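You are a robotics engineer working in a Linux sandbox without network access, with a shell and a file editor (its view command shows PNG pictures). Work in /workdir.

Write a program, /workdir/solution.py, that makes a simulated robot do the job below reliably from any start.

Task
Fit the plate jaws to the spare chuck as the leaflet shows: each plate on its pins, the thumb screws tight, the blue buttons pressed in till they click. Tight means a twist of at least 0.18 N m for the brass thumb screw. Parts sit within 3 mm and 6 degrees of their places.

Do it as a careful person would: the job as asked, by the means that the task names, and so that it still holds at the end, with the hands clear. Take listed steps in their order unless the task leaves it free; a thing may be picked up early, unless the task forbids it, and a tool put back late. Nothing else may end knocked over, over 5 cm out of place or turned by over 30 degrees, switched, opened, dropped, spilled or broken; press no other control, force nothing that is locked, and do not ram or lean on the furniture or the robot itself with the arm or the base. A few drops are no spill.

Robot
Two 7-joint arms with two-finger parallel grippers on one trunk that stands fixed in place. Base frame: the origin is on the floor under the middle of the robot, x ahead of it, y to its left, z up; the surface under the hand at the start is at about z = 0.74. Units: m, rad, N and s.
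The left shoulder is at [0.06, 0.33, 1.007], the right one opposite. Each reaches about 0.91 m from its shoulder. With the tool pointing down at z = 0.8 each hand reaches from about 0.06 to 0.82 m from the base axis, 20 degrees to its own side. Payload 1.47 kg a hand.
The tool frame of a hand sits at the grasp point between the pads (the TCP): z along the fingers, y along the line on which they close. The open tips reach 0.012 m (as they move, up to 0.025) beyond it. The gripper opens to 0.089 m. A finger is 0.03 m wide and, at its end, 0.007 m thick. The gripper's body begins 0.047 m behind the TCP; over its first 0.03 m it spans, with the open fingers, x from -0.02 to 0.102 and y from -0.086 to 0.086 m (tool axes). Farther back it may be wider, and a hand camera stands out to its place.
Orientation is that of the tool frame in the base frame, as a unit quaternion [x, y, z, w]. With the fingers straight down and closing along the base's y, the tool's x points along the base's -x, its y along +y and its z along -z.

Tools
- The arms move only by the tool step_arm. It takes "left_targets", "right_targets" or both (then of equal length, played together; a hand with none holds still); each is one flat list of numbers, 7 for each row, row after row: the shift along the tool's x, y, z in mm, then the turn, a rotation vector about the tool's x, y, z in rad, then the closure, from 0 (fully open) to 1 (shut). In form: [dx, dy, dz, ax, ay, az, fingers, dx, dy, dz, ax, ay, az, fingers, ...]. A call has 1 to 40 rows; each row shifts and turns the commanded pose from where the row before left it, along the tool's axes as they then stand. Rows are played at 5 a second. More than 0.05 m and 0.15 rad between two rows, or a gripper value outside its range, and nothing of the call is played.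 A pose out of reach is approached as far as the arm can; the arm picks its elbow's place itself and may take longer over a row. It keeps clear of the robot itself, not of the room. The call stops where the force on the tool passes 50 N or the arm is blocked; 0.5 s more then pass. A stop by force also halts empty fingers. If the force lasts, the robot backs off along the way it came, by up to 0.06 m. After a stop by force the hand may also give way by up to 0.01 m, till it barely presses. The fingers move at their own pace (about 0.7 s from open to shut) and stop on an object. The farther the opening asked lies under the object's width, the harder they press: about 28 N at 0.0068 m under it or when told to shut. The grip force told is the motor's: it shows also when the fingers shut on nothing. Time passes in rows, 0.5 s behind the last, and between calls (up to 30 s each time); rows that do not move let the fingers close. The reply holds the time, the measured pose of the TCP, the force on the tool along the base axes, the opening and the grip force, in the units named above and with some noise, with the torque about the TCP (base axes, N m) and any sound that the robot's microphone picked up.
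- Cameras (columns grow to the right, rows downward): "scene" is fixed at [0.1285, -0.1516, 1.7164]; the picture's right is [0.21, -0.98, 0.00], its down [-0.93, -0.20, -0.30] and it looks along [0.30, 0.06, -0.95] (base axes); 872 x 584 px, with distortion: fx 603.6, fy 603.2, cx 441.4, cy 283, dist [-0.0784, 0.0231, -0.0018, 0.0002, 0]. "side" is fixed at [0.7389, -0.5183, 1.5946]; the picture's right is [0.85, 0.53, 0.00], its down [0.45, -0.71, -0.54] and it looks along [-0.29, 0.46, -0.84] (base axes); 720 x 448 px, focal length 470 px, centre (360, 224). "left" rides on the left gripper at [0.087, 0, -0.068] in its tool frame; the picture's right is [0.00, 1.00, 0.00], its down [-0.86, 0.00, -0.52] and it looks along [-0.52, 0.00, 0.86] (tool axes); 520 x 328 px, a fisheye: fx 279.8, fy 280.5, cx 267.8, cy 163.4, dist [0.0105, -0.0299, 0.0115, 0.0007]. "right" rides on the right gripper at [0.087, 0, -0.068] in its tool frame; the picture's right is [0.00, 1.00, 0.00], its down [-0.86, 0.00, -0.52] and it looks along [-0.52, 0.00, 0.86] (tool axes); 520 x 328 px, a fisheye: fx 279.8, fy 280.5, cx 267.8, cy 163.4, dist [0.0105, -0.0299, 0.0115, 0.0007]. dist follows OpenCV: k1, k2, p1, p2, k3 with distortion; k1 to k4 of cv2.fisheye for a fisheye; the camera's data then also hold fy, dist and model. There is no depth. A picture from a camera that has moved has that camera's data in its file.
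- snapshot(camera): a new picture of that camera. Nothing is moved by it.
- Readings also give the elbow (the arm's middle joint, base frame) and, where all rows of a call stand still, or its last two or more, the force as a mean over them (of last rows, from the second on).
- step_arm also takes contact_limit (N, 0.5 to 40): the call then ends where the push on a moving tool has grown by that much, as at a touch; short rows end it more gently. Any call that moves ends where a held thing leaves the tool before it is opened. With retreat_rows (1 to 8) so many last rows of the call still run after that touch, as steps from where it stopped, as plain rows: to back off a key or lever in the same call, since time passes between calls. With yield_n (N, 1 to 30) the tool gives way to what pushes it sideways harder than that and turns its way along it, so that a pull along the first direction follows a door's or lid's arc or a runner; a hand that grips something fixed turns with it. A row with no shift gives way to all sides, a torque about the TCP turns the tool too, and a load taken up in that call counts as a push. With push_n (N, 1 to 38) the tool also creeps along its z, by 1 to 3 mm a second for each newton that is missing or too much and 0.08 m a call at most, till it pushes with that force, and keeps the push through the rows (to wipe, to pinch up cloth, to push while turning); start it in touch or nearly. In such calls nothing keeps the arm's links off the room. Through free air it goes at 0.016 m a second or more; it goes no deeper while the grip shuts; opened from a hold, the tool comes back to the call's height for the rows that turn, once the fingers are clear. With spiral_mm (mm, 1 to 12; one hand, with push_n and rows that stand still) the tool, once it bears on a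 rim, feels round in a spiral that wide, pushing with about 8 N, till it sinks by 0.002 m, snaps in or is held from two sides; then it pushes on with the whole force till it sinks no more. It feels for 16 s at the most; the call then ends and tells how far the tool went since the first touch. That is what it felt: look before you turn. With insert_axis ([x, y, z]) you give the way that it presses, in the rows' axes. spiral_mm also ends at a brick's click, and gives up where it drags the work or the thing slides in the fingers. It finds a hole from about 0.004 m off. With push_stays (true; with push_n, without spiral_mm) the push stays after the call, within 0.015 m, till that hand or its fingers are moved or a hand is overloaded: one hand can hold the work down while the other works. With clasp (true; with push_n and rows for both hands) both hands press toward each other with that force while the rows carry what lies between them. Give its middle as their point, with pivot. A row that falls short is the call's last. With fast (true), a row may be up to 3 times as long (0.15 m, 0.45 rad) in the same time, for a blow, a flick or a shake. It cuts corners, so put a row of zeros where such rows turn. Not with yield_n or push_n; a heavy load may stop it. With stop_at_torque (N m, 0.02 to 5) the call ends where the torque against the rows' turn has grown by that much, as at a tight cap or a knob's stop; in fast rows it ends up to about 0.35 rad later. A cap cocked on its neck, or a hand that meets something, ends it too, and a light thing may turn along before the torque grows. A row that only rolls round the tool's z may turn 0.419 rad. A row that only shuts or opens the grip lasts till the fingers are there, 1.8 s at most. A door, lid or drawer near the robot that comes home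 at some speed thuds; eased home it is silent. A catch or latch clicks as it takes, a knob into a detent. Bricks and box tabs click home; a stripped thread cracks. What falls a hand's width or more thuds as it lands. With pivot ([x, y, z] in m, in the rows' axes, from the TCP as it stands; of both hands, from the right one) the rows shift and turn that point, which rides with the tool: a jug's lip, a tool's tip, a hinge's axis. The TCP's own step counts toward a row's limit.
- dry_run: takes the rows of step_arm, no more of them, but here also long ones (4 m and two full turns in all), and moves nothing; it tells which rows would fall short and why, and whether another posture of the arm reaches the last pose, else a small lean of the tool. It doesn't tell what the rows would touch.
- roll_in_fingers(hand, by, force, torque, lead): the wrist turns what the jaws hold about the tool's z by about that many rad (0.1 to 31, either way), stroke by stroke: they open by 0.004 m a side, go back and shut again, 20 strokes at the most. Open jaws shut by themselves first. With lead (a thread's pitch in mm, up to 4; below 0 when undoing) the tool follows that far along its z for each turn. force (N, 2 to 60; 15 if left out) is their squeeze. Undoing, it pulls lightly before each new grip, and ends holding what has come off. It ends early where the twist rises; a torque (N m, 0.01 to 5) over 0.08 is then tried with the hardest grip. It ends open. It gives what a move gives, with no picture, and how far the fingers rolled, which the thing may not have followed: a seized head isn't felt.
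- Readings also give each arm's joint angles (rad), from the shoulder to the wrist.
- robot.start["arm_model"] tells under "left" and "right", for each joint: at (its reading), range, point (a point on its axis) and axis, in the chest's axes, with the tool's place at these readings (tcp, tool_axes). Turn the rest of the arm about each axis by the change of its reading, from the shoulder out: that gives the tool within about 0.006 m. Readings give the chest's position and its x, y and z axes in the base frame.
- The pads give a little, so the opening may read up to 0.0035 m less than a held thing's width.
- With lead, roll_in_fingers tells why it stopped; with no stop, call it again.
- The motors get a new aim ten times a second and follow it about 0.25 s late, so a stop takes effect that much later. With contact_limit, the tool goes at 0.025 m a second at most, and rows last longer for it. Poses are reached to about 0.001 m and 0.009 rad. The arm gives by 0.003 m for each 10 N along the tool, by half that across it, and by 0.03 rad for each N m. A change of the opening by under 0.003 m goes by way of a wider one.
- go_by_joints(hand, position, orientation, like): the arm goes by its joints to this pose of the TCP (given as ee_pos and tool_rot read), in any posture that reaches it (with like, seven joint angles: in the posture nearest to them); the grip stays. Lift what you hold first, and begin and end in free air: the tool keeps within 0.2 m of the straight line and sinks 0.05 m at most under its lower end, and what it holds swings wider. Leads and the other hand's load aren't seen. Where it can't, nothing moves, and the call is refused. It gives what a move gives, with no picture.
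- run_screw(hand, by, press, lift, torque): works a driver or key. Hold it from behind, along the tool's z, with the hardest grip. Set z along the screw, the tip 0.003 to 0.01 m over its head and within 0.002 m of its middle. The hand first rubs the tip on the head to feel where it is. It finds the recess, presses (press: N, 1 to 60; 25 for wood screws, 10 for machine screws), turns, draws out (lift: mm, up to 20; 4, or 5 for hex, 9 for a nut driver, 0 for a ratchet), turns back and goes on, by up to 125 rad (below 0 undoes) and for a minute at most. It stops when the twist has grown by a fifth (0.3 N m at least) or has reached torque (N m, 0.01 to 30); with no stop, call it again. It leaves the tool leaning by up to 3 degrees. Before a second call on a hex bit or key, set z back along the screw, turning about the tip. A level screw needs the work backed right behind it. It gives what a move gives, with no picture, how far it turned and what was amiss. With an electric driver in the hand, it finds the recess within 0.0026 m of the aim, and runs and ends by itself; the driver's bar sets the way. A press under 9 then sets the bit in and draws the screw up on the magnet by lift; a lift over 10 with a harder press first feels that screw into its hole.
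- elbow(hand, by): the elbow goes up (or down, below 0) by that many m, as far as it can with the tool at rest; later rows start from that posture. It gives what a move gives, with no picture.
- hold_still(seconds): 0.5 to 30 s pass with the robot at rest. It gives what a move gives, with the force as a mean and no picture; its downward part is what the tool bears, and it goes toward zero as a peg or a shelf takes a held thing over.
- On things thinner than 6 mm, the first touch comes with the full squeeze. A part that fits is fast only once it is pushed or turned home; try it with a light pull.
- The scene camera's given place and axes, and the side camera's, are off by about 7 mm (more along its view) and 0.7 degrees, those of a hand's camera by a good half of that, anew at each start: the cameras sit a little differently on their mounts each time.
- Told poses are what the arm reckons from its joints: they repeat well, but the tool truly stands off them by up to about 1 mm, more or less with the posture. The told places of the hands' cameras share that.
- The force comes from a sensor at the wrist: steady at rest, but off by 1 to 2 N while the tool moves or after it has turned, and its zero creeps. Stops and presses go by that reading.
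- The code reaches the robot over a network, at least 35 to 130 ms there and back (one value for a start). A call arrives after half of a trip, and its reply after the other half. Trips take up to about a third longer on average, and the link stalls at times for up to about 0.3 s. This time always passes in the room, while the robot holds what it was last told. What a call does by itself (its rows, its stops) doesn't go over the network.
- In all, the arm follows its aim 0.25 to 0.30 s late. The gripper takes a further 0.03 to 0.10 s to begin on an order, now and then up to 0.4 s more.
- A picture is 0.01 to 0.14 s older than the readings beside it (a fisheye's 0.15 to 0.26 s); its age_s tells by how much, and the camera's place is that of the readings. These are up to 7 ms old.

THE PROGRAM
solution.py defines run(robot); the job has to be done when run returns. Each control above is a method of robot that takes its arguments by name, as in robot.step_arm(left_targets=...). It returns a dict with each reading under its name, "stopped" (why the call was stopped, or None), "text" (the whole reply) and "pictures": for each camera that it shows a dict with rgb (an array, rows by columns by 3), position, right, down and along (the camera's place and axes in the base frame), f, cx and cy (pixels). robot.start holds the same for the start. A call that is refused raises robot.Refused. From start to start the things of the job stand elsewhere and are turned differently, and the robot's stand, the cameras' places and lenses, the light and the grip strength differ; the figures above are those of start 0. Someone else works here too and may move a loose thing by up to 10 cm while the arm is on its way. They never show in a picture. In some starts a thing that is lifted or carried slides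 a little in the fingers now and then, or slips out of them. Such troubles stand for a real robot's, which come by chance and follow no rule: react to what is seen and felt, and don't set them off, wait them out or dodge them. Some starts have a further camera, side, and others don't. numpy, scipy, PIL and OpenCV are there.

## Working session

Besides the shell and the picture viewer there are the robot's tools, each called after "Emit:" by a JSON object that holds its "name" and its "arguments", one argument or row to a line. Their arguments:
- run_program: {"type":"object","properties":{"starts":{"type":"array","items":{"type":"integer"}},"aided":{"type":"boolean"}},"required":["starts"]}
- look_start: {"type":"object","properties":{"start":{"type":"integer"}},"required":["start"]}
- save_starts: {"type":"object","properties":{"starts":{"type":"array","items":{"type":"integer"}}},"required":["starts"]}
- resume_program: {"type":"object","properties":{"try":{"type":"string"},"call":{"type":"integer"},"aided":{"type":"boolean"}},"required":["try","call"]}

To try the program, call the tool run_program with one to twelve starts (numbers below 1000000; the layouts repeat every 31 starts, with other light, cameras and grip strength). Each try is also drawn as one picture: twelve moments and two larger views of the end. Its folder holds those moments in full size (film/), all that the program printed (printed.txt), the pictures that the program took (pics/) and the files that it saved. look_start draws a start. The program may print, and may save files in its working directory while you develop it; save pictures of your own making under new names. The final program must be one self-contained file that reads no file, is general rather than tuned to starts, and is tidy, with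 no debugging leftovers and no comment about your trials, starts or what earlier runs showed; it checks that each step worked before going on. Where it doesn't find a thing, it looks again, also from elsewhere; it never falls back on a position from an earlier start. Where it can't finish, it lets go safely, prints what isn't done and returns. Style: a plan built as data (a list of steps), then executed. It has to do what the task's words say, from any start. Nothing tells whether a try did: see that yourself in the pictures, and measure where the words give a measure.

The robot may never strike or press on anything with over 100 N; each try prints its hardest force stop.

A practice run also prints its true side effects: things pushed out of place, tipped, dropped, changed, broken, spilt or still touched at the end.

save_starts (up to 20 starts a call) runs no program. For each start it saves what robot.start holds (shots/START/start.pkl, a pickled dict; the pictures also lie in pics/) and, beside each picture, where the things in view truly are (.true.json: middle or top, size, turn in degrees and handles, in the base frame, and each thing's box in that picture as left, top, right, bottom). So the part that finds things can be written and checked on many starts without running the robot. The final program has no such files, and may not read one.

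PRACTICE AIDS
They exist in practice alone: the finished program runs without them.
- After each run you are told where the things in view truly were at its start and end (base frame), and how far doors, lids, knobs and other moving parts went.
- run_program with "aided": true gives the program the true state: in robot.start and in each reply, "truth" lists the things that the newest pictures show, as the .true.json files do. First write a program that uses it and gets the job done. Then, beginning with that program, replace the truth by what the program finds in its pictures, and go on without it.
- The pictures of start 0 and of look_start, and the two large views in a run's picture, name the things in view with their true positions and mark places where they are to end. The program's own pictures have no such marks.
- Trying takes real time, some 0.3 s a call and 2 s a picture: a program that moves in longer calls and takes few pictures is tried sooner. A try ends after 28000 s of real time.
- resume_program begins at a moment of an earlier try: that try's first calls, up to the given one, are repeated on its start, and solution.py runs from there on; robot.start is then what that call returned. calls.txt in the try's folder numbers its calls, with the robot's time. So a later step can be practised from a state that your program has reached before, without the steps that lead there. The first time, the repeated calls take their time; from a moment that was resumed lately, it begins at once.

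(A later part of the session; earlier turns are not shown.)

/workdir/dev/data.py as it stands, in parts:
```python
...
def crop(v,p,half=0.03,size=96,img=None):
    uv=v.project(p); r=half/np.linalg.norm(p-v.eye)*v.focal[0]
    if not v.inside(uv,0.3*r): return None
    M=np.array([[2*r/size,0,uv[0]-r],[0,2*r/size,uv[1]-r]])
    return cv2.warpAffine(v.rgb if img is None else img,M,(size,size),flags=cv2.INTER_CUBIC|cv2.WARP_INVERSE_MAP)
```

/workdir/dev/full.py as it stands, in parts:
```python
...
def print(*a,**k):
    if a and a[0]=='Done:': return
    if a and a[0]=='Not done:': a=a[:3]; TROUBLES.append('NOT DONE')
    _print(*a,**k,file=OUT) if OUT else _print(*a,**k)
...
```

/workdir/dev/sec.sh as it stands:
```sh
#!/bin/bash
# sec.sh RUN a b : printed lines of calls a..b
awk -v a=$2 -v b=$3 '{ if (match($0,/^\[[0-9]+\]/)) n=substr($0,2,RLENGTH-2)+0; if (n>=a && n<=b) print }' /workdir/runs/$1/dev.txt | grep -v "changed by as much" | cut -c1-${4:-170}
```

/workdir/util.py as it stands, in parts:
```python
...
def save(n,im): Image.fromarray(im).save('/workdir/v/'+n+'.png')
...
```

```bash
cd /workdir; timeout 20 dev/sec.sh 041_start54 345 385 170; echo ...; timeout 20 dev/sec.sh 041_start54 530 575 170
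```

```text
[353]       row 2 (right hand): the torque grew by the amount asked 
[357]     chuck [ 0.5  -0.29] yaw -2.90
[357]     confirm th ok share 0.77 shift [-0.1   0.35 -0.03] ang 3.3
[357] OK tighten the thumb screw of the near plate t 763
[357]   carry bu[121.4 -36.8  28.8] lean 0 h -180 | right w20 risk 4.9 bend 0 x -10 d 5.5 yaw 0 tilt 0 roll 0 -> bu[ 73.6 -40.   90.8] lean 0 h -180 t 763.3
[359]     confirm bu NO share 0.00 shift [0. 0. 0.] ang 0.0
[365]   stock: 3 views, 0 plates, 0 screws, 8 buttons, 0.5s
        new bu[101.7  27.6  21.1] lean 80 h -72
[365] TROUBLE set button 1 into the far plate: the button does not show where it should be t 779
[368]       straighten right 0.8 -> 0.0  3.0s
[370]     chuck [0.34 0.09] yaw -2.89
[370]   inspect True
[370] OK look again t 787
[370]   carry bu[96.3 63.2 28.8] lean 0 h -180 | right w20 risk 6.0 bend 10 x -10 d 2.0 yaw 60 tilt -10 roll 0 -> bu[ 73.4 -39.6  90.8] lean 0 h -180 t 787.1
[372]     confirm bu ok share 0.97 shift [ 0.53 -0.25  0.03] ang 1.4
[373]     feel 5N left 0.7 F [-0.1 -0.  -0.1] gap 29.2
[374]     grasp gap 20.0 force 27.9 stray 0.2
[375]     feel 10N left 0.7 F [ 0.  -0.  -0.2] gap 20.0
[377]     in hand share 0.62 shift [-0.94  0.28 -0.77] ang 1.4 tip [-0.54  0.28 -0.84]
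[379]     feel 3N left 8.3 F [ 0.1 -0.3 -0.1] gap 20.0
[380]       row 2 (right hand): it sank and bears again, or is held from two sides HEARD snap
[383]     chuck [-0.08  0.22] yaw -2.92
[383]     confirm bu ok share 0.96 shift [ 0.03 -0.08 -0.03] ang 6.4
[383] OK set button 1 into the far plate t 811
[383]   carry bu[-64.7 -98.1  28.6] lean 0 h -180 | right w20 risk 6.3 bend 0 x 4 d 0.5 yaw 60 tilt 0 roll 0 -> bu[76.7 32.4 90.8] lean 0 h -180 t 810.7
[385]     confirm bu NO share 0.29 shift [ 0.58 -0.41  0.  ] ang 4.2
...
[531]       elbow right 0.6 -> 0.6  1.0s moved 0.1
[533]       elbow right 0.6 -> 0.4  1.1s moved 0.2
[535]     confirm bu ok share 1.04 shift [-0.54  0.02 -0.02] ang 3.3
[536]     feel 5N left 0.7 F [0.1 0.1 0.1] gap 29.5
[537]     grasp gap 19.6 force 28.2 stray 0.4
[538]     feel 10N left 0.6 F [-0.3 -0.2 -0.5] gap 19.6
[540]     in hand share 0.43 shift [-0.24  0.39  1.06] ang 0.1 tip [-0.23  0.39  1.06]
[542]     feel 3N left 3.0 F [-0.   0.2  0.6] gap 19.6
[545]     chuck NOT LOCATED
[545]     confirm bu NO share 0.49 shift [-0.12  1.71 -0.08] ang 6.7
[551]   stock: 3 views, 0 plates, 0 screws, 1 buttons, 0.4s
        new bu[-72.6 -29.   93.7] lean 20 h -133
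[551] TROUBLE set button 2 into the near plate: the button does not show where it should be t 1134
[554]       straighten right 0.7 -> 0.2  2.7s
[556]     chuck [0.28 0.03] yaw -2.92
[556]   inspect True
[556] OK look again t 1142
[556]   carry bu[-72.6 -29.   93.7] lean 20 h -133 | right w20 risk 5.0 bend 0 x 8 d 5.5 yaw 46 tilt -20 roll 0 -> bu[-76.5 -32.1  90.8] lean 0 h -180 t 1142.0
[558]     confirm bu ok share 0.78 shift [-0.48 -0.16 -0.1 ] ang 3.9
[559]     feel 5N left 0.4 F [ 0.1  0.3 -0.3] gap 28.8
[560]     grasp gap 20.0 force 27.7 stray 0.2
[561]     feel 10N left 0.6 F [-0.2 -0.2 -0.2] gap 20.0
[563]     in hand share 0.73 shift [-0.24  0.06 -0.19] ang 0.4 tip [-0.36  0.06 -0.19]
[565]     feel 3N left 0.6 F [0.1 0.2 2.2] gap 20.0
[568]     chuck NOT LOCATED
[568]     confirm bu ok share 0.90 shift [ 0.26 -0.75  0.14] ang 1.0
[568] OK set button 2 into the near plate t 1160
[570]     feel 12N left 11.6 F [-0.2 -0.6  1. ] gap 0.0
[571] OK press button 2 of the near plate till it clicks t 1166
[573]     chuck [ 0.5  -0.19] yaw -2.99
[573]   inspect True
[573] OK look the work over t 1169
[574] OK take the hands clear t 1173
```

Emit:
{"name": "run_program", "arguments": {
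  "starts": [4,67,46,79,59,61],
  "aided": true
}}

```text
start 4: the program ran to its end; ended at 1081 s after 544 calls; force stops 0; side effects: none; picture: runs/042_start4/film.png
truly, at the start (base frame, m): aluminium jaw plate middle [0.373, 0.273, 0.765], turned -90.0 degrees; aluminium jaw plate middle [0.521, 0.273, 0.765], turned -90.0 degrees; aluminium jaw plate middle [0.373, 0.18, 0.765], turned -90.0 degrees; aluminium jaw plate middle [0.521, 0.18, 0.765], turned -90.0 degrees; brass thumb screw middle [0.591, 0.05, 0.774], turned 165.0 degrees; brass thumb screw middle [0.461, -0.176, 0.77], turned 53.0 degrees; brass thumb screw middle [0.49, -0.23, 0.769], turned 84.0 degrees; brass thumb screw middle [0.586, -0.197, 0.769], turned -54.0 degrees; blue rubber button middle [0.447, -0.239, 0.765], turned 146.0 degrees; blue rubber button middle [0.501, -0.065, 0.765], turned 39.0 degrees; blue rubber button middle [0.585, -0.017, 0.765], turned 134.0 degrees; blue rubber button middle [0.343, -0.014, 0.765], turned 111.0 degrees; blue rubber button middle [0.324, -0.056, 0.765], turned 176.0 degrees; blue rubber button middle [0.278, -0.214, 0.749], turned -106.0 degrees; blue rubber button middle [0.284, -0.02, 0.753], turned -99.0 degrees; blue rubber button middle [0.389, -0.063, 0.765], turned -168.0 degrees
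truly, at the end (base frame, m): aluminium jaw plate middle [0.503, 0.032, 0.817], turned -2.0 degrees; aluminium jaw plate middle [0.368, 0.036, 0.817], turned 178.0 degrees; aluminium jaw plate middle [0.433, -0.033, 0.817], turned -92.0 degrees; aluminium jaw plate middle [0.437, 0.101, 0.817], turned 88.0 degrees; brass thumb screw middle [0.434, -0.02, 0.822], turned -179.0 degrees; brass thumb screw middle [0.437, 0.088, 0.822], turned -20.0 degrees; brass thumb screw middle [0.381, 0.036, 0.822], turned -1.0 degrees; brass thumb screw middle [0.489, 0.032, 0.822], turned -58.0 degrees; blue rubber button middle [0.359, 0.0, 0.827], turned 101.0 degrees; blue rubber button middle [0.469, -0.042, 0.827], turned -19.0 degrees; blue rubber button middle [0.509, -0.004, 0.827], turned -151.0 degrees; blue rubber button middle [0.401, 0.109, 0.827], turned 95.0 degrees; blue rubber button middle [0.397, -0.039, 0.827], turned -49.0 degrees; blue rubber button middle [0.361, 0.072, 0.827], turned 17.0 degrees; blue rubber button middle [0.473, 0.107, 0.827], turned 125.0 degrees; blue rubber button middle [0.511, 0.068, 0.827], turned 132.0 degrees
[102] stand awkward screws and buttons in the racks: the button does not show where it should be
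FINISHED sim t 1080.6 cpu 35
calls 545 real 1846

start 67: the program ran to its end; ended at 1127 s after 568 calls; force stops 0; side effects: none; picture: runs/042_start67/film.png
truly, at the start (base frame, m): aluminium jaw plate middle [0.423, 0.123, 0.765], turned -90.0 degrees; aluminium jaw plate middle [0.571, 0.123, 0.765], turned -90.0 degrees; aluminium jaw plate middle [0.423, 0.03, 0.765], turned -90.0 degrees; aluminium jaw plate middle [0.571, 0.03, 0.765], turned -90.0 degrees; brass thumb screw middle [0.526, -0.212, 0.769], turned -77.0 degrees; brass thumb screw middle [0.576, -0.39, 0.769], turned 94.0 degrees; brass thumb screw middle [0.614, -0.189, 0.769], turned -93.0 degrees; brass thumb screw middle [0.507, -0.387, 0.769], turned -82.0 degrees; blue rubber button middle [0.329, -0.124, 0.753], turned 170.0 degrees; blue rubber button middle [0.333, -0.179, 0.753], turned -113.0 degrees; blue rubber button middle [0.37, -0.116, 0.765], turned 75.0 degrees; blue rubber button middle [0.61, -0.055, 0.765], turned -47.0 degrees; blue rubber button middle [0.327, -0.051, 0.753], turned 36.0 degrees; blue rubber button middle [0.578, -0.139, 0.765], turned 150.0 degrees; blue rubber button middle [0.623, -0.109, 0.765], turned -16.0 degrees; blue rubber button middle [0.38, -0.197, 0.765], turned 68.0 degrees
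truly, at the end (base frame, m): aluminium jaw plate middle [0.417, -0.115, 0.817], turned 179.0 degrees; aluminium jaw plate middle [0.551, -0.118, 0.817], turned -2.0 degrees; aluminium jaw plate middle [0.483, -0.184, 0.817], turned -92.0 degrees; aluminium jaw plate middle [0.486, -0.05, 0.817], turned 88.0 degrees; brass thumb screw middle [0.483, -0.171, 0.822], turned -50.0 degrees; brass thumb screw middle [0.538, -0.118, 0.822], turned 133.0 degrees; brass thumb screw middle [0.43, -0.115, 0.822], turned -78.0 degrees; brass thumb screw middle [0.486, -0.063, 0.822], turned -83.0 degrees; blue rubber button middle [0.45, -0.041, 0.827], turned -40.0 degrees; blue rubber button middle [0.411, -0.079, 0.827], turned -129.0 degrees; blue rubber button middle [0.519, -0.193, 0.827], turned 60.0 degrees; blue rubber button middle [0.56, -0.083, 0.827], turned -33.0 degrees; blue rubber button middle [0.522, -0.043, 0.827], turned 66.0 degrees; blue rubber button middle [0.409, -0.151, 0.827], turned 179.0 degrees; blue rubber button middle [0.558, -0.155, 0.827], turned 44.0 degrees; blue rubber button middle [0.447, -0.19, 0.827], turned -86.0 degrees
[189] set a thumb screw into the left plate: the thumb screw does not show where it should be
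[241] set a thumb screw into the near plate: the fingers closed to 16 mm, not 12 mm
FINISHED sim t 1127.1 cpu 52
calls 569 real 1862

start 46: the program ran to its end; ended at 900 s after 462 calls; force stops 0; side effects: none; picture: runs/042_start46/film.png
truly, at the start (base frame, m): aluminium jaw plate middle [0.323, 0.273, 0.765], turned -90.0 degrees; aluminium jaw plate middle [0.471, 0.273, 0.765], turned -90.0 degrees; aluminium jaw plate middle [0.323, 0.18, 0.765], turned -90.0 degrees; aluminium jaw plate middle [0.471, 0.18, 0.765], turned -90.0 degrees; brass thumb screw middle [0.254, 0.05, 0.769], turned 27.0 degrees; brass thumb screw middle [0.515, -0.086, 0.774], turned -121.0 degrees; brass thumb screw middle [0.401, -0.243, 0.769], turned -150.0 degrees; brass thumb screw middle [0.523, -0.008, 0.769], turned 70.0 degrees; blue rubber button middle [0.321, -0.238, 0.765], turned -160.0 degrees; blue rubber button middle [0.224, -0.063, 0.753], turned -96.0 degrees; blue rubber button middle [0.491, -0.225, 0.765], turned -3.0 degrees; blue rubber button middle [0.387, -0.057, 0.765], turned 172.0 degrees; blue rubber button middle [0.228, 0.004, 0.753], turned 111.0 degrees; blue rubber button middle [0.535, -0.141, 0.765], turned 131.0 degrees; blue rubber button middle [0.52, 0.044, 0.765], turned -168.0 degrees; blue rubber button middle [0.259, -0.255, 0.753], turned -107.0 degrees
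truly, at the end (base frame, m): aluminium jaw plate middle [0.319, 0.039, 0.817], turned 177.0 degrees; aluminium jaw plate middle [0.453, 0.03, 0.817], turned -4.0 degrees; aluminium jaw plate middle [0.381, -0.033, 0.817], turned -94.0 degrees; aluminium jaw plate middle [0.39, 0.101, 0.817], turned 86.0 degrees; brass thumb screw middle [0.389, 0.088, 0.822], turned 18.0 degrees; brass thumb screw middle [0.382, -0.02, 0.822], turned -135.0 degrees; brass thumb screw middle [0.332, 0.038, 0.822], turned -142.0 degrees; brass thumb screw middle [0.439, 0.03, 0.822], turned 66.0 degrees; blue rubber button middle [0.313, 0.075, 0.827], turned 85.0 degrees; blue rubber button middle [0.355, 0.111, 0.827], turned -96.0 degrees; blue rubber button middle [0.417, -0.043, 0.827], turned -3.0 degrees; blue rubber button middle [0.345, -0.038, 0.827], turned 169.0 degrees; blue rubber button middle [0.427, 0.106, 0.827], turned -25.0 degrees; blue rubber button middle [0.463, 0.065, 0.827], turned 174.0 degrees; blue rubber button middle [0.458, -0.007, 0.827], turned -120.0 degrees; blue rubber button middle [0.309, 0.003, 0.827], turned -77.0 degrees

FINISHED sim t 900.1 cpu 29
calls 463 real 1563

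start 79: the program ran to its end; ended at 1066 s after 539 calls; force stops 0; side effects: none; picture: runs/042_start79/film.png
truly, at the start (base frame, m): aluminium jaw plate middle [0.323, 0.273, 0.765], turned -90.0 degrees; aluminium jaw plate middle [0.471, 0.273, 0.765], turned -90.0 degrees; aluminium jaw plate middle [0.323, 0.18, 0.765], turned -90.0 degrees; aluminium jaw plate middle [0.471, 0.18, 0.765], turned -90.0 degrees; brass thumb screw middle [0.542, -0.191, 0.774], turned -84.0 degrees; brass thumb screw middle [0.445, -0.185, 0.774], turned -90.0 degrees; brass thumb screw middle [0.288, -0.249, 0.757], turned -25.0 degrees; brass thumb screw middle [0.508, 0.113, 0.769], turned -69.0 degrees; blue rubber button middle [0.502, 0.062, 0.765], turned 26.0 degrees; blue rubber button middle [0.384, -0.257, 0.753], turned -30.0 degrees; blue rubber button middle [0.248, -0.167, 0.765], turned 145.0 degrees; blue rubber button middle [0.29, -0.034, 0.765], turned -125.0 degrees; blue rubber button middle [0.44, -0.261, 0.749], turned 173.0 degrees; blue rubber button middle [0.43, -0.224, 0.765], turned 57.0 degrees; blue rubber button middle [0.49, 0.021, 0.765], turned 87.0 degrees; blue rubber button middle [0.498, -0.048, 0.765], turned 32.0 degrees
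truly, at the end (base frame, m): aluminium jaw plate middle [0.317, 0.047, 0.817], turned 170.0 degrees; aluminium jaw plate middle [0.45, 0.024, 0.817], turned -10.0 degrees; aluminium jaw plate middle [0.373, -0.03, 0.817], turned -100.0 degrees; aluminium jaw plate middle [0.396, 0.102, 0.817], turned 80.0 degrees; brass thumb screw middle [0.437, 0.027, 0.822], turned -73.0 degrees; brass thumb screw middle [0.375, -0.017, 0.822], turned -99.0 degrees; brass thumb screw middle [0.331, 0.045, 0.822], turned -104.0 degrees; brass thumb screw middle [0.393, 0.089, 0.822], turned -107.0 degrees; blue rubber button middle [0.463, 0.058, 0.827], turned 41.0 degrees; blue rubber button middle [0.304, 0.013, 0.827], turned 118.0 degrees; blue rubber button middle [0.361, 0.116, 0.827], turned 130.0 degrees; blue rubber button middle [0.336, -0.031, 0.827], turned -125.0 degrees; blue rubber button middle [0.432, 0.103, 0.827], turned 168.0 degrees; blue rubber button middle [0.316, 0.084, 0.827], turned -153.0 degrees; blue rubber button middle [0.407, -0.044, 0.827], turned 135.0 degrees; blue rubber button middle [0.451, -0.013, 0.827], turned 107.0 degrees
[44] stand awkward screws and buttons in the racks: the right arm was stopped in row 3 (right hand): the held thing left the tool; the commanded pose is now the measured one
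[166] set a plate on the pins of the near jaw: the left arm was stopped in row 12 (left hand): the held thing left the tool; the commanded pose is now the measured one
[181] set a plate on the pins of the near jaw: the left arm was stopped in row 9 (left hand): the held thing left the tool; the commanded pose is now the measured one
FINISHED sim t 1066.0 cpu 38
calls 540 real 1810

start 59: the program ran to its end; ended at 969 s after 477 calls; force stops 0; side effects: none; picture: runs/042_start59/film.png
truly, at the start (base frame, m): aluminium jaw plate middle [0.423, 0.272, 0.765], turned -90.0 degrees; aluminium jaw plate middle [0.571, 0.272, 0.765], turned -90.0 degrees; aluminium jaw plate middle [0.423, 0.179, 0.765], turned -90.0 degrees; aluminium jaw plate middle [0.571, 0.179, 0.765], turned -90.0 degrees; brass thumb screw middle [0.331, -0.124, 0.757], turned -79.0 degrees; brass thumb screw middle [0.539, -0.237, 0.769], turned -114.0 degrees; brass thumb screw middle [0.633, -0.018, 0.769], turned -37.0 degrees; brass thumb screw middle [0.643, -0.139, 0.774], turned 147.0 degrees; blue rubber button middle [0.378, -0.01, 0.765], turned -175.0 degrees; blue rubber button middle [0.36, -0.256, 0.753], turned 13.0 degrees; blue rubber button middle [0.372, -0.049, 0.765], turned -38.0 degrees; blue rubber button middle [0.45, -0.237, 0.765], turned -87.0 degrees; blue rubber button middle [0.442, -0.061, 0.765], turned 124.0 degrees; blue rubber button middle [0.368, 0.031, 0.765], turned 160.0 degrees; blue rubber button middle [0.588, -0.025, 0.765], turned -150.0 degrees; blue rubber button middle [0.59, 0.064, 0.765], turned -126.0 degrees
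truly, at the end (base frame, m): aluminium jaw plate middle [0.552, 0.033, 0.817], turned -2.0 degrees; aluminium jaw plate middle [0.418, 0.038, 0.817], turned 178.0 degrees; aluminium jaw plate middle [0.483, -0.032, 0.817], turned -92.0 degrees; aluminium jaw plate middle [0.487, 0.102, 0.817], turned 88.0 degrees; brass thumb screw middle [0.539, 0.033, 0.822], turned -117.0 degrees; brass thumb screw middle [0.431, 0.037, 0.822], turned -160.0 degrees; brass thumb screw middle [0.487, 0.089, 0.822], turned -20.0 degrees; brass thumb screw middle [0.483, -0.019, 0.822], turned 116.0 degrees; blue rubber button middle [0.447, -0.038, 0.827], turned -145.0 degrees; blue rubber button middle [0.409, 0.002, 0.827], turned 28.0 degrees; blue rubber button middle [0.524, 0.108, 0.827], turned -37.0 degrees; blue rubber button middle [0.412, 0.074, 0.827], turned -87.0 degrees; blue rubber button middle [0.519, -0.041, 0.827], turned 64.0 degrees; blue rubber button middle [0.561, 0.069, 0.827], turned 39.0 degrees; blue rubber button middle [0.558, -0.003, 0.827], turned -148.0 degrees; blue rubber button middle [0.452, 0.111, 0.827], turned -141.0 degrees

FINISHED sim t 968.9 cpu 30
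calls 478 real 1687

start 61: the program ran to its end; ended at 865 s after 429 calls; force stops 0; side effects: none; picture: runs/042_start61/film.png
truly, at the start (base frame, m): aluminium jaw plate middle [0.373, 0.272, 0.765], turned -90.0 degrees; aluminium jaw plate middle [0.521, 0.272, 0.765], turned -90.0 degrees; aluminium jaw plate middle [0.373, 0.179, 0.765], turned -90.0 degrees; aluminium jaw plate middle [0.521, 0.179, 0.765], turned -90.0 degrees; brass thumb screw middle [0.305, 0.09, 0.769], turned -155.0 degrees; brass thumb screw middle [0.588, -0.151, 0.769], turned -57.0 degrees; brass thumb screw middle [0.321, -0.022, 0.769], turned -28.0 degrees; brass thumb screw middle [0.502, -0.071, 0.769], turned -154.0 degrees; blue rubber button middle [0.558, 0.109, 0.765], turned -6.0 degrees; blue rubber button middle [0.583, -0.054, 0.765], turned -58.0 degrees; blue rubber button middle [0.272, -0.078, 0.753], turned 90.0 degrees; blue rubber button middle [0.281, -0.236, 0.753], turned 170.0 degrees; blue rubber button middle [0.585, 0.003, 0.765], turned -41.0 degrees; blue rubber button middle [0.274, -0.117, 0.753], turned 176.0 degrees; blue rubber button middle [0.635, -0.223, 0.753], turned 27.0 degrees; blue rubber button middle [0.413, -0.24, 0.765], turned 169.0 degrees
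truly, at the end (base frame, m): aluminium jaw plate middle [0.367, 0.035, 0.817], turned 178.0 degrees; aluminium jaw plate middle [0.502, 0.032, 0.817], turned -2.0 degrees; aluminium jaw plate middle [0.433, -0.034, 0.817], turned -92.0 degrees; aluminium jaw plate middle [0.436, 0.1, 0.817], turned 89.0 degrees; brass thumb screw middle [0.436, 0.087, 0.822], turned -157.0 degrees; brass thumb screw middle [0.38, 0.035, 0.822], turned -49.0 degrees; brass thumb screw middle [0.488, 0.032, 0.822], turned -72.0 degrees; brass thumb screw middle [0.433, -0.02, 0.822], turned 97.0 degrees; blue rubber button middle [0.51, 0.067, 0.827], turned -6.0 degrees; blue rubber button middle [0.469, -0.042, 0.827], turned 47.0 degrees; blue rubber button middle [0.397, -0.04, 0.827], turned 165.0 degrees; blue rubber button middle [0.36, 0.071, 0.827], turned 155.0 degrees; blue rubber button middle [0.508, -0.005, 0.827], turned 34.0 degrees; blue rubber button middle [0.472, 0.107, 0.827], turned -169.0 degrees; blue rubber button middle [0.358, -0.001, 0.827], turned 56.0 degrees; blue rubber button middle [0.4, 0.109, 0.827], turned 94.0 degrees

FINISHED sim t 864.9 cpu 28
calls 430 real 1350
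```

View /workdir/runs/042_start79/film.png

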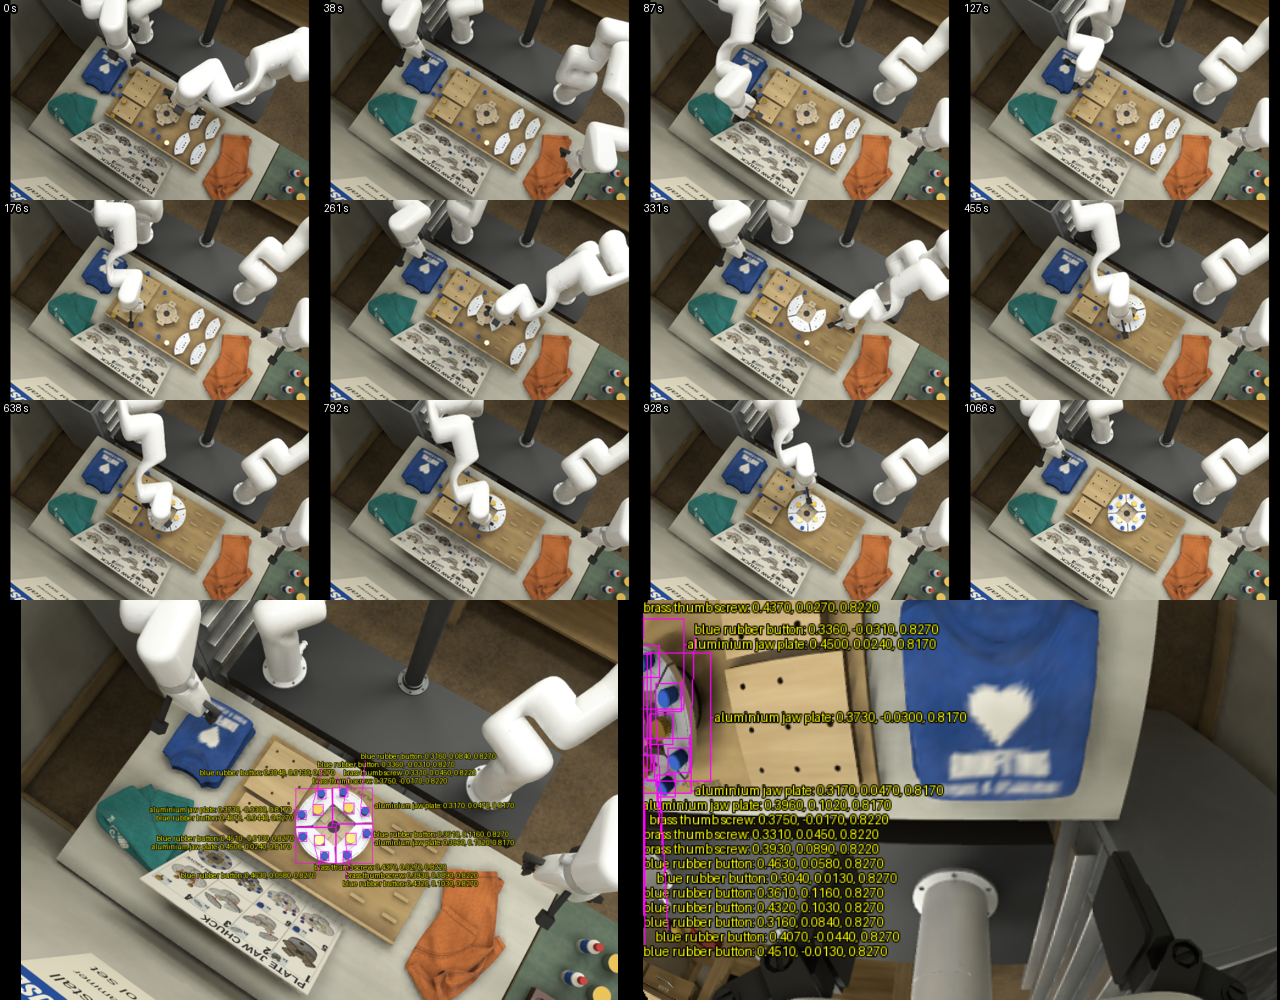

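```bash
cd /workdir; grep -n "chuck \[" runs/042_start79/dev.txt | awk '{print $0}' | cut -c1-70 | head -40; timeout 20 dev/sec.sh 042_start67 172 262 190; ls runs/042_start79 runs/042_start79/film
```

```text
119:[186]     chuck [ 0.44 -0.25] yaw 0.00
138:[214]     chuck [ 0.57 -0.34] yaw 0.08
151:[231]     chuck [ 0.08 -0.27] yaw 0.02
154:[233]     chuck [ 0.37 -0.01] yaw 0.08
166:[247]     chuck [ 0.71 -0.19] yaw -0.18
170:[251]     chuck [ 0.4  -0.21] yaw 0.08
183:[265]     chuck [-0.03 -0.35] yaw -0.14
186:[267]     chuck [ 0.01 -0.42] yaw 0.07
198:[281]     chuck [ 0.22 -0.7 ] yaw -0.05
201:[283]     chuck [0.38 0.45] yaw 0.07
204:[293]     chuck [0.09 0.04] yaw 0.09
207:[296]     chuck [0.86 0.35] yaw -0.08
210:[306]     chuck [-0.44 -0.02] yaw -0.12
214:[310]     chuck [0.27 0.18] yaw -0.12
217:[320]     chuck [-0.06  0.27] yaw 0.30
220:[323]     chuck [0.27 0.57] yaw 0.41
223:[333]     chuck [-0.03  0.23] yaw 0.09
226:[335]     chuck [0.55 0.49] yaw 0.06
230:[354]     chuck [-0.28  0.08] yaw -2.25
233:[356]     chuck [0.19 1.01] yaw -2.27
237:[375]     chuck [-0.69 -0.87] yaw -3.66
240:[377]     chuck [-0.29  0.07] yaw -3.46
244:[396]     chuck [-0.76  0.61] yaw -9.22
247:[398]     chuck [-0.19  1.29] yaw -9.19
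251:[417]     chuck [-0.63  0.03] yaw -9.84
263:[430]     chuck [-1.29  0.22] yaw -9.82
273:[442]     chuck [-1.14  0.27] yaw -9.91
291:[467]     chuck [-0.75  0.61] yaw -9.48
303:[480]     chuck [-0.86  0.11] yaw -9.91
313:[492]     chuck [-0.79  0.24] yaw -9.84
328:[508]     chuck [-1.55  0.15] yaw -9.69
338:[520]     chuck [-0.93 -0.15] yaw -9.95
356:[538]     chuck [-0.97  0.26] yaw -9.73
[172]     feel 3N left 0.5 F [ 0.  -0.  -0.4] gap 25.5
[173]     feel 2N left 1.1 F [-0.3 -0.9 -0.1] gap 25.5
[174]     feel 3N left 0.2 F [ 0.1 -0.3 -0.5] gap 25.5
[177]     chuck [ 0.49 -0.51] yaw 0.33
[177]     confirm th ok share 0.89 shift [-0.37 -0.24 -0.08] ang 1.4
[177] OK set a thumb screw into the right plate t 289
[179]     chuck [ 0.52 -0.51] yaw 0.41
[179]     plate off [ 0.83  0.31 -1.16] [-0.42  2.98 -0.37]
[179]   inspect True
[179]   carry th[129.4 -73.9  40.1] lean 0 h -180 | right w26 risk 3.9 bend 0 x -6 d 5.5 yaw 0 tilt 0 roll 0 -> th[ 0.1 53.5 99.3] lean 0 h -180 t 291.1
[181]     confirm th NO share 0.00 shift [0. 0. 0.] ang 0.0
[185]       straighten right 0.6 -> 0.0  2.8s
[189]   stock: 3 views, 0 plates, 3 screws, 8 buttons, 0.6s
        new th[ 75.  -84.8  25. ] lean 89 h 10
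[189] TROUBLE set a thumb screw into the left plate: the thumb screw does not show where it should be t 309
[192]     chuck [ 0.57 -0.46] yaw 0.22
[192]     plate off [ 0.84  0.35 -1.46] [-0.02  2.43 -0.23]
[192]   inspect True
[192] OK look again t 314
[194]     chuck [ 0.65 -0.84] yaw 0.33
[194]     plate off [ 0.94  0.38 -1.45] [-0.08  3.1  -0.26]
[194]   inspect True
[194]   carry th[  22.4 -272.1   40. ] lean 0 h -180 | right w26 risk 3.9 bend 0 x 8 d 5.5 yaw 0 tilt 0 roll 0 -> th[ 0.3 53.2 99.3] lean 0 h -180 t 316.4
[196]     confirm th ok share 0.88 shift [-0.64  0.29 -0.06] ang 2.5
[197]     feel 5N left 1.4 F [-0.2  0.1  0.2] gap 35.3
[198]     grasp gap 25.5 force 27.4 stray 0.7
[199]     feel 10N left 1.1 F [ 0.  -0.  -0.7] gap 25.5
[201]     in hand share 0.86 shift [0.01 0.43 0.26] ang 1.5 tip [0.76 0.43 0.25]
[203]     feel 3N left 0.6 F [ 0.2  0.3 -0.7] gap 25.5
[204]     feel 2N left 1.0 F [ 0.1  0.8 -0.2] gap 25.5
[205]     feel 3N left 0.7 F [ 0.3  0.8 -0.3] gap 25.5
[208]     chuck [ 0.52 -0.84] yaw 0.31
[208]     confirm th ok share 0.89 shift [-0.06  0.34  0.06] ang 1.2
[208] OK set a thumb screw into the left plate t 340
[210]     chuck [ 0.53 -0.59] yaw 0.38
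[210]   inspect True
[210]   carry th[  91.7 -275.2   39.4] lean 0 h -180 | right w26 risk 3.9 bend 0 x -10 d 5.5 yaw -45 tilt 0 roll 0 -> th[54.5 -0.2 99.3] lean 0 h -180 t 342.8
[212]     confirm th NO share 0.57 shift [-1.62  0.79  0.11] ang 3.5
[214]       straighten right 0.7 -> 0.0  3.3s
[220]   stock: 3 views, 0 plates, 2 screws, 8 buttons, 0.5s
        new th[  91.4 -275.    39.8] lean 0 h -180
[222]     feel 5N left 0.8 F [-0.1 -0.1  0.1] gap 35.3
[223]     grasp gap 25.8 force 27.8 stray 0.0
[224]     feel 10N left 0.5 F [ 0.  -0.1 -0.7] gap 25.8
[226]     in hand share 1.01 shift [-0.66  0.39 -0.71] ang 1.2 tip [-0.08  0.39 -0.72]
[228]     feel 3N left 0.5 F [-0.1 -0.3 -0.5] gap 25.8
[229]     feel 2N left 1.7 F [ 0.7  0.1 -0.8] gap 25.8
[230]     feel 3N left 0.1 F [ 0.4  0.3 -0.6] gap 25.8
[233]     chuck [ 0.02 -1.29] yaw 0.26
[233]     confirm th ok share 0.90 shift [ 0.35 -0.05  0.02] ang 0.7
[233] OK set a thumb screw into the far plate t 384
[235]     chuck [-0.28 -1.18] yaw 0.31
[235]     confirm th NO share 0.59 shift [ 0.04  0.23 -0.15] ang 1.9
[237]     chuck [ 0.24 -0.57] yaw 0.23
[237]   inspect True
[237]   carry th[ 75.  -84.8  25. ] lean 89 h 10 | right w12 risk 21.1 bend 0 x -10 d -7.7 yaw -79 tilt -14 roll 0 -> th[  89.  -232.    47.9] lean 90 h 90 t 390.9
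[239]     confirm th ok share 0.62 shift [ 0.68  1.86 -0.  ] ang 5.1
[240]     feel 5N left 0.7 F [ 0.2 -0.   0.2] gap 20.9
[241]     grasp gap 16.3 force 28.0 stray 0.0
[241] TROUBLE set a thumb screw into the near plate: the fingers closed to 16 mm, not 12 mm t 410
[246]     confirm th NO share 0.56 shift [ 0.24 -0.24 -0.15] ang 3.7
[246]     chuck [ 0.09 -0.9 ] yaw 0.19
[246]     confirm th NO share 0.59 shift [-0.07 -0.25 -0.09] ang 5.0
[248]     chuck [ 0.27 -0.48] yaw 0.26
[248]   inspect True
[254]   stock: 3 views, 0 plates, 1 screws, 8 buttons, 0.6s
        new th[ 73.7 -84.1  25.2] lean 88 h 11
[254] OK look again t 431
[256]       straighten right 0.6 -> 0.0  3.4s
[258]     confirm th NO share 0.60 shift [-0.96 -0.32 -0.15] ang 2.0
[258]     chuck [ 0.12 -0.73] yaw 0.19
[258]     plate off [ 0.39 -0.06  0.35] [-0.    2.22  0.21]
[258]   inspect True
[258]   carry th[ 73.7 -84.1  25.2] lean 88 h 11 | right w12 risk 25.3 bend 0 x -12 d -7.7 yaw -78 tilt -14 roll 1 -> th[  89.  -232.    47.9] lean 90 h 90 t 438.1
[260]     confirm th ok share 0.65 shift [-0.5   0.81  0.  ] ang 6.0
[261]     feel 5N left 0.6 F [ 0.1 -0.   0.3] gap 20.9
[262]     grasp gap 12.2 force 28.0 stray 0.0
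runs/042_start79:
calls.txt
dev.txt
film
film.png
log.pkl
pics
printed.txt
solution.py

runs/042_start79/film:
00_0s.png
01_38s.png
02_87s.png
03_127s.png
04_176s.png
05_261s.png
06_331s.png
07_455s.png
08_638s.png
09_792s.png
10_928s.png
11_1066s.png
```

```bash
cd /workdir; timeout 60 python - <<'E'
from PIL import Image
a=Image.open('runs/042_start79/film.png').convert('RGB').crop((240,730,440,900)).resize((800,680),Image.BICUBIC)
b=Image.open('start0/pics/000_scene.png').convert('RGB'); print(b.size)
im=Image.new('RGB',(800+872,680)); im.paste(a,(0,0)); im.paste(b,(800,0)); im.save('v/a.png')
E
ls shots/0/pics; head -c 1500 shots/0/pics/*scene*.true.json
```

```text
(872, 584)
000_left.json
000_left.png
000_left.true.json
000_right.json
000_right.png
000_right.true.json
000_scene.json
000_scene.png
000_scene.true.json
000_side.json
000_side.png
000_side.true.json
{"time_s": 0.0, "things": [{"name": "aluminium jaw plate", "centre": [0.423, 0.123, 0.765], "size": [0.055, 0.131, 0.01], "yaw": -90.0, "tilt": 0, "foot_top_z": [0.76, 0.77], "box": [289, 232, 330, 306]}, {"name": "aluminium jaw plate", "centre": [0.571, 0.123, 0.765], "size": [0.055, 0.131, 0.01], "yaw": -90.0, "tilt": 0, "foot_top_z": [0.76, 0.77], "box": [312, 188, 350, 225]}, {"name": "aluminium jaw plate", "centre": [0.423, 0.03, 0.765], "size": [0.055, 0.131, 0.01], "yaw": -90.0, "tilt": 0, "foot_top_z": [0.76, 0.77], "box": [344, 242, 384, 318]}, {"name": "aluminium jaw plate", "centre": [0.571, 0.03, 0.765], "size": [0.055, 0.131, 0.01], "yaw": -90.0, "tilt": 0, "foot_top_z": [0.76, 0.77], "box": [365, 165, 403, 235]}, {"name": "brass thumb screw", "centre": [0.633, -0.307, 0.769], "size": [0.026, 0.026, 0.034], "yaw": 20.0, "tilt": 3, "foot_top_z": [0.751, 0.786], "box": [578, 191, 594, 208]}, {"name":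 "brass thumb screw", "centre": [0.533, -0.419, 0.757], "size": [0.026, 0.026, 0.034], "yaw": -9.0, "tilt": 180, "foot_top_z": [0.74, 0.773]}, {"name": "brass thumb screw", "centre": [0.629, -0.217, 0.761], "size": [0.026, 0.026, 0.034], "yaw": 10.0, "tilt": 65, "foot_top_z": [0.738, 0.785], "box": [520, 186, 540, 203]}, {"name": "brass thumb screw", "centre": [0.391, -0.1, 0.769], "size": [0.026, 0.026, 0.034], "yaw": 16.0, "tilt": 0, "foot_top_z": [0.752, 0.786], "box": [431, 302, 448, 318]}, {"name": "blue rubber button", "centre": [0.396, -0.418, 0.753], "size": [0.
```

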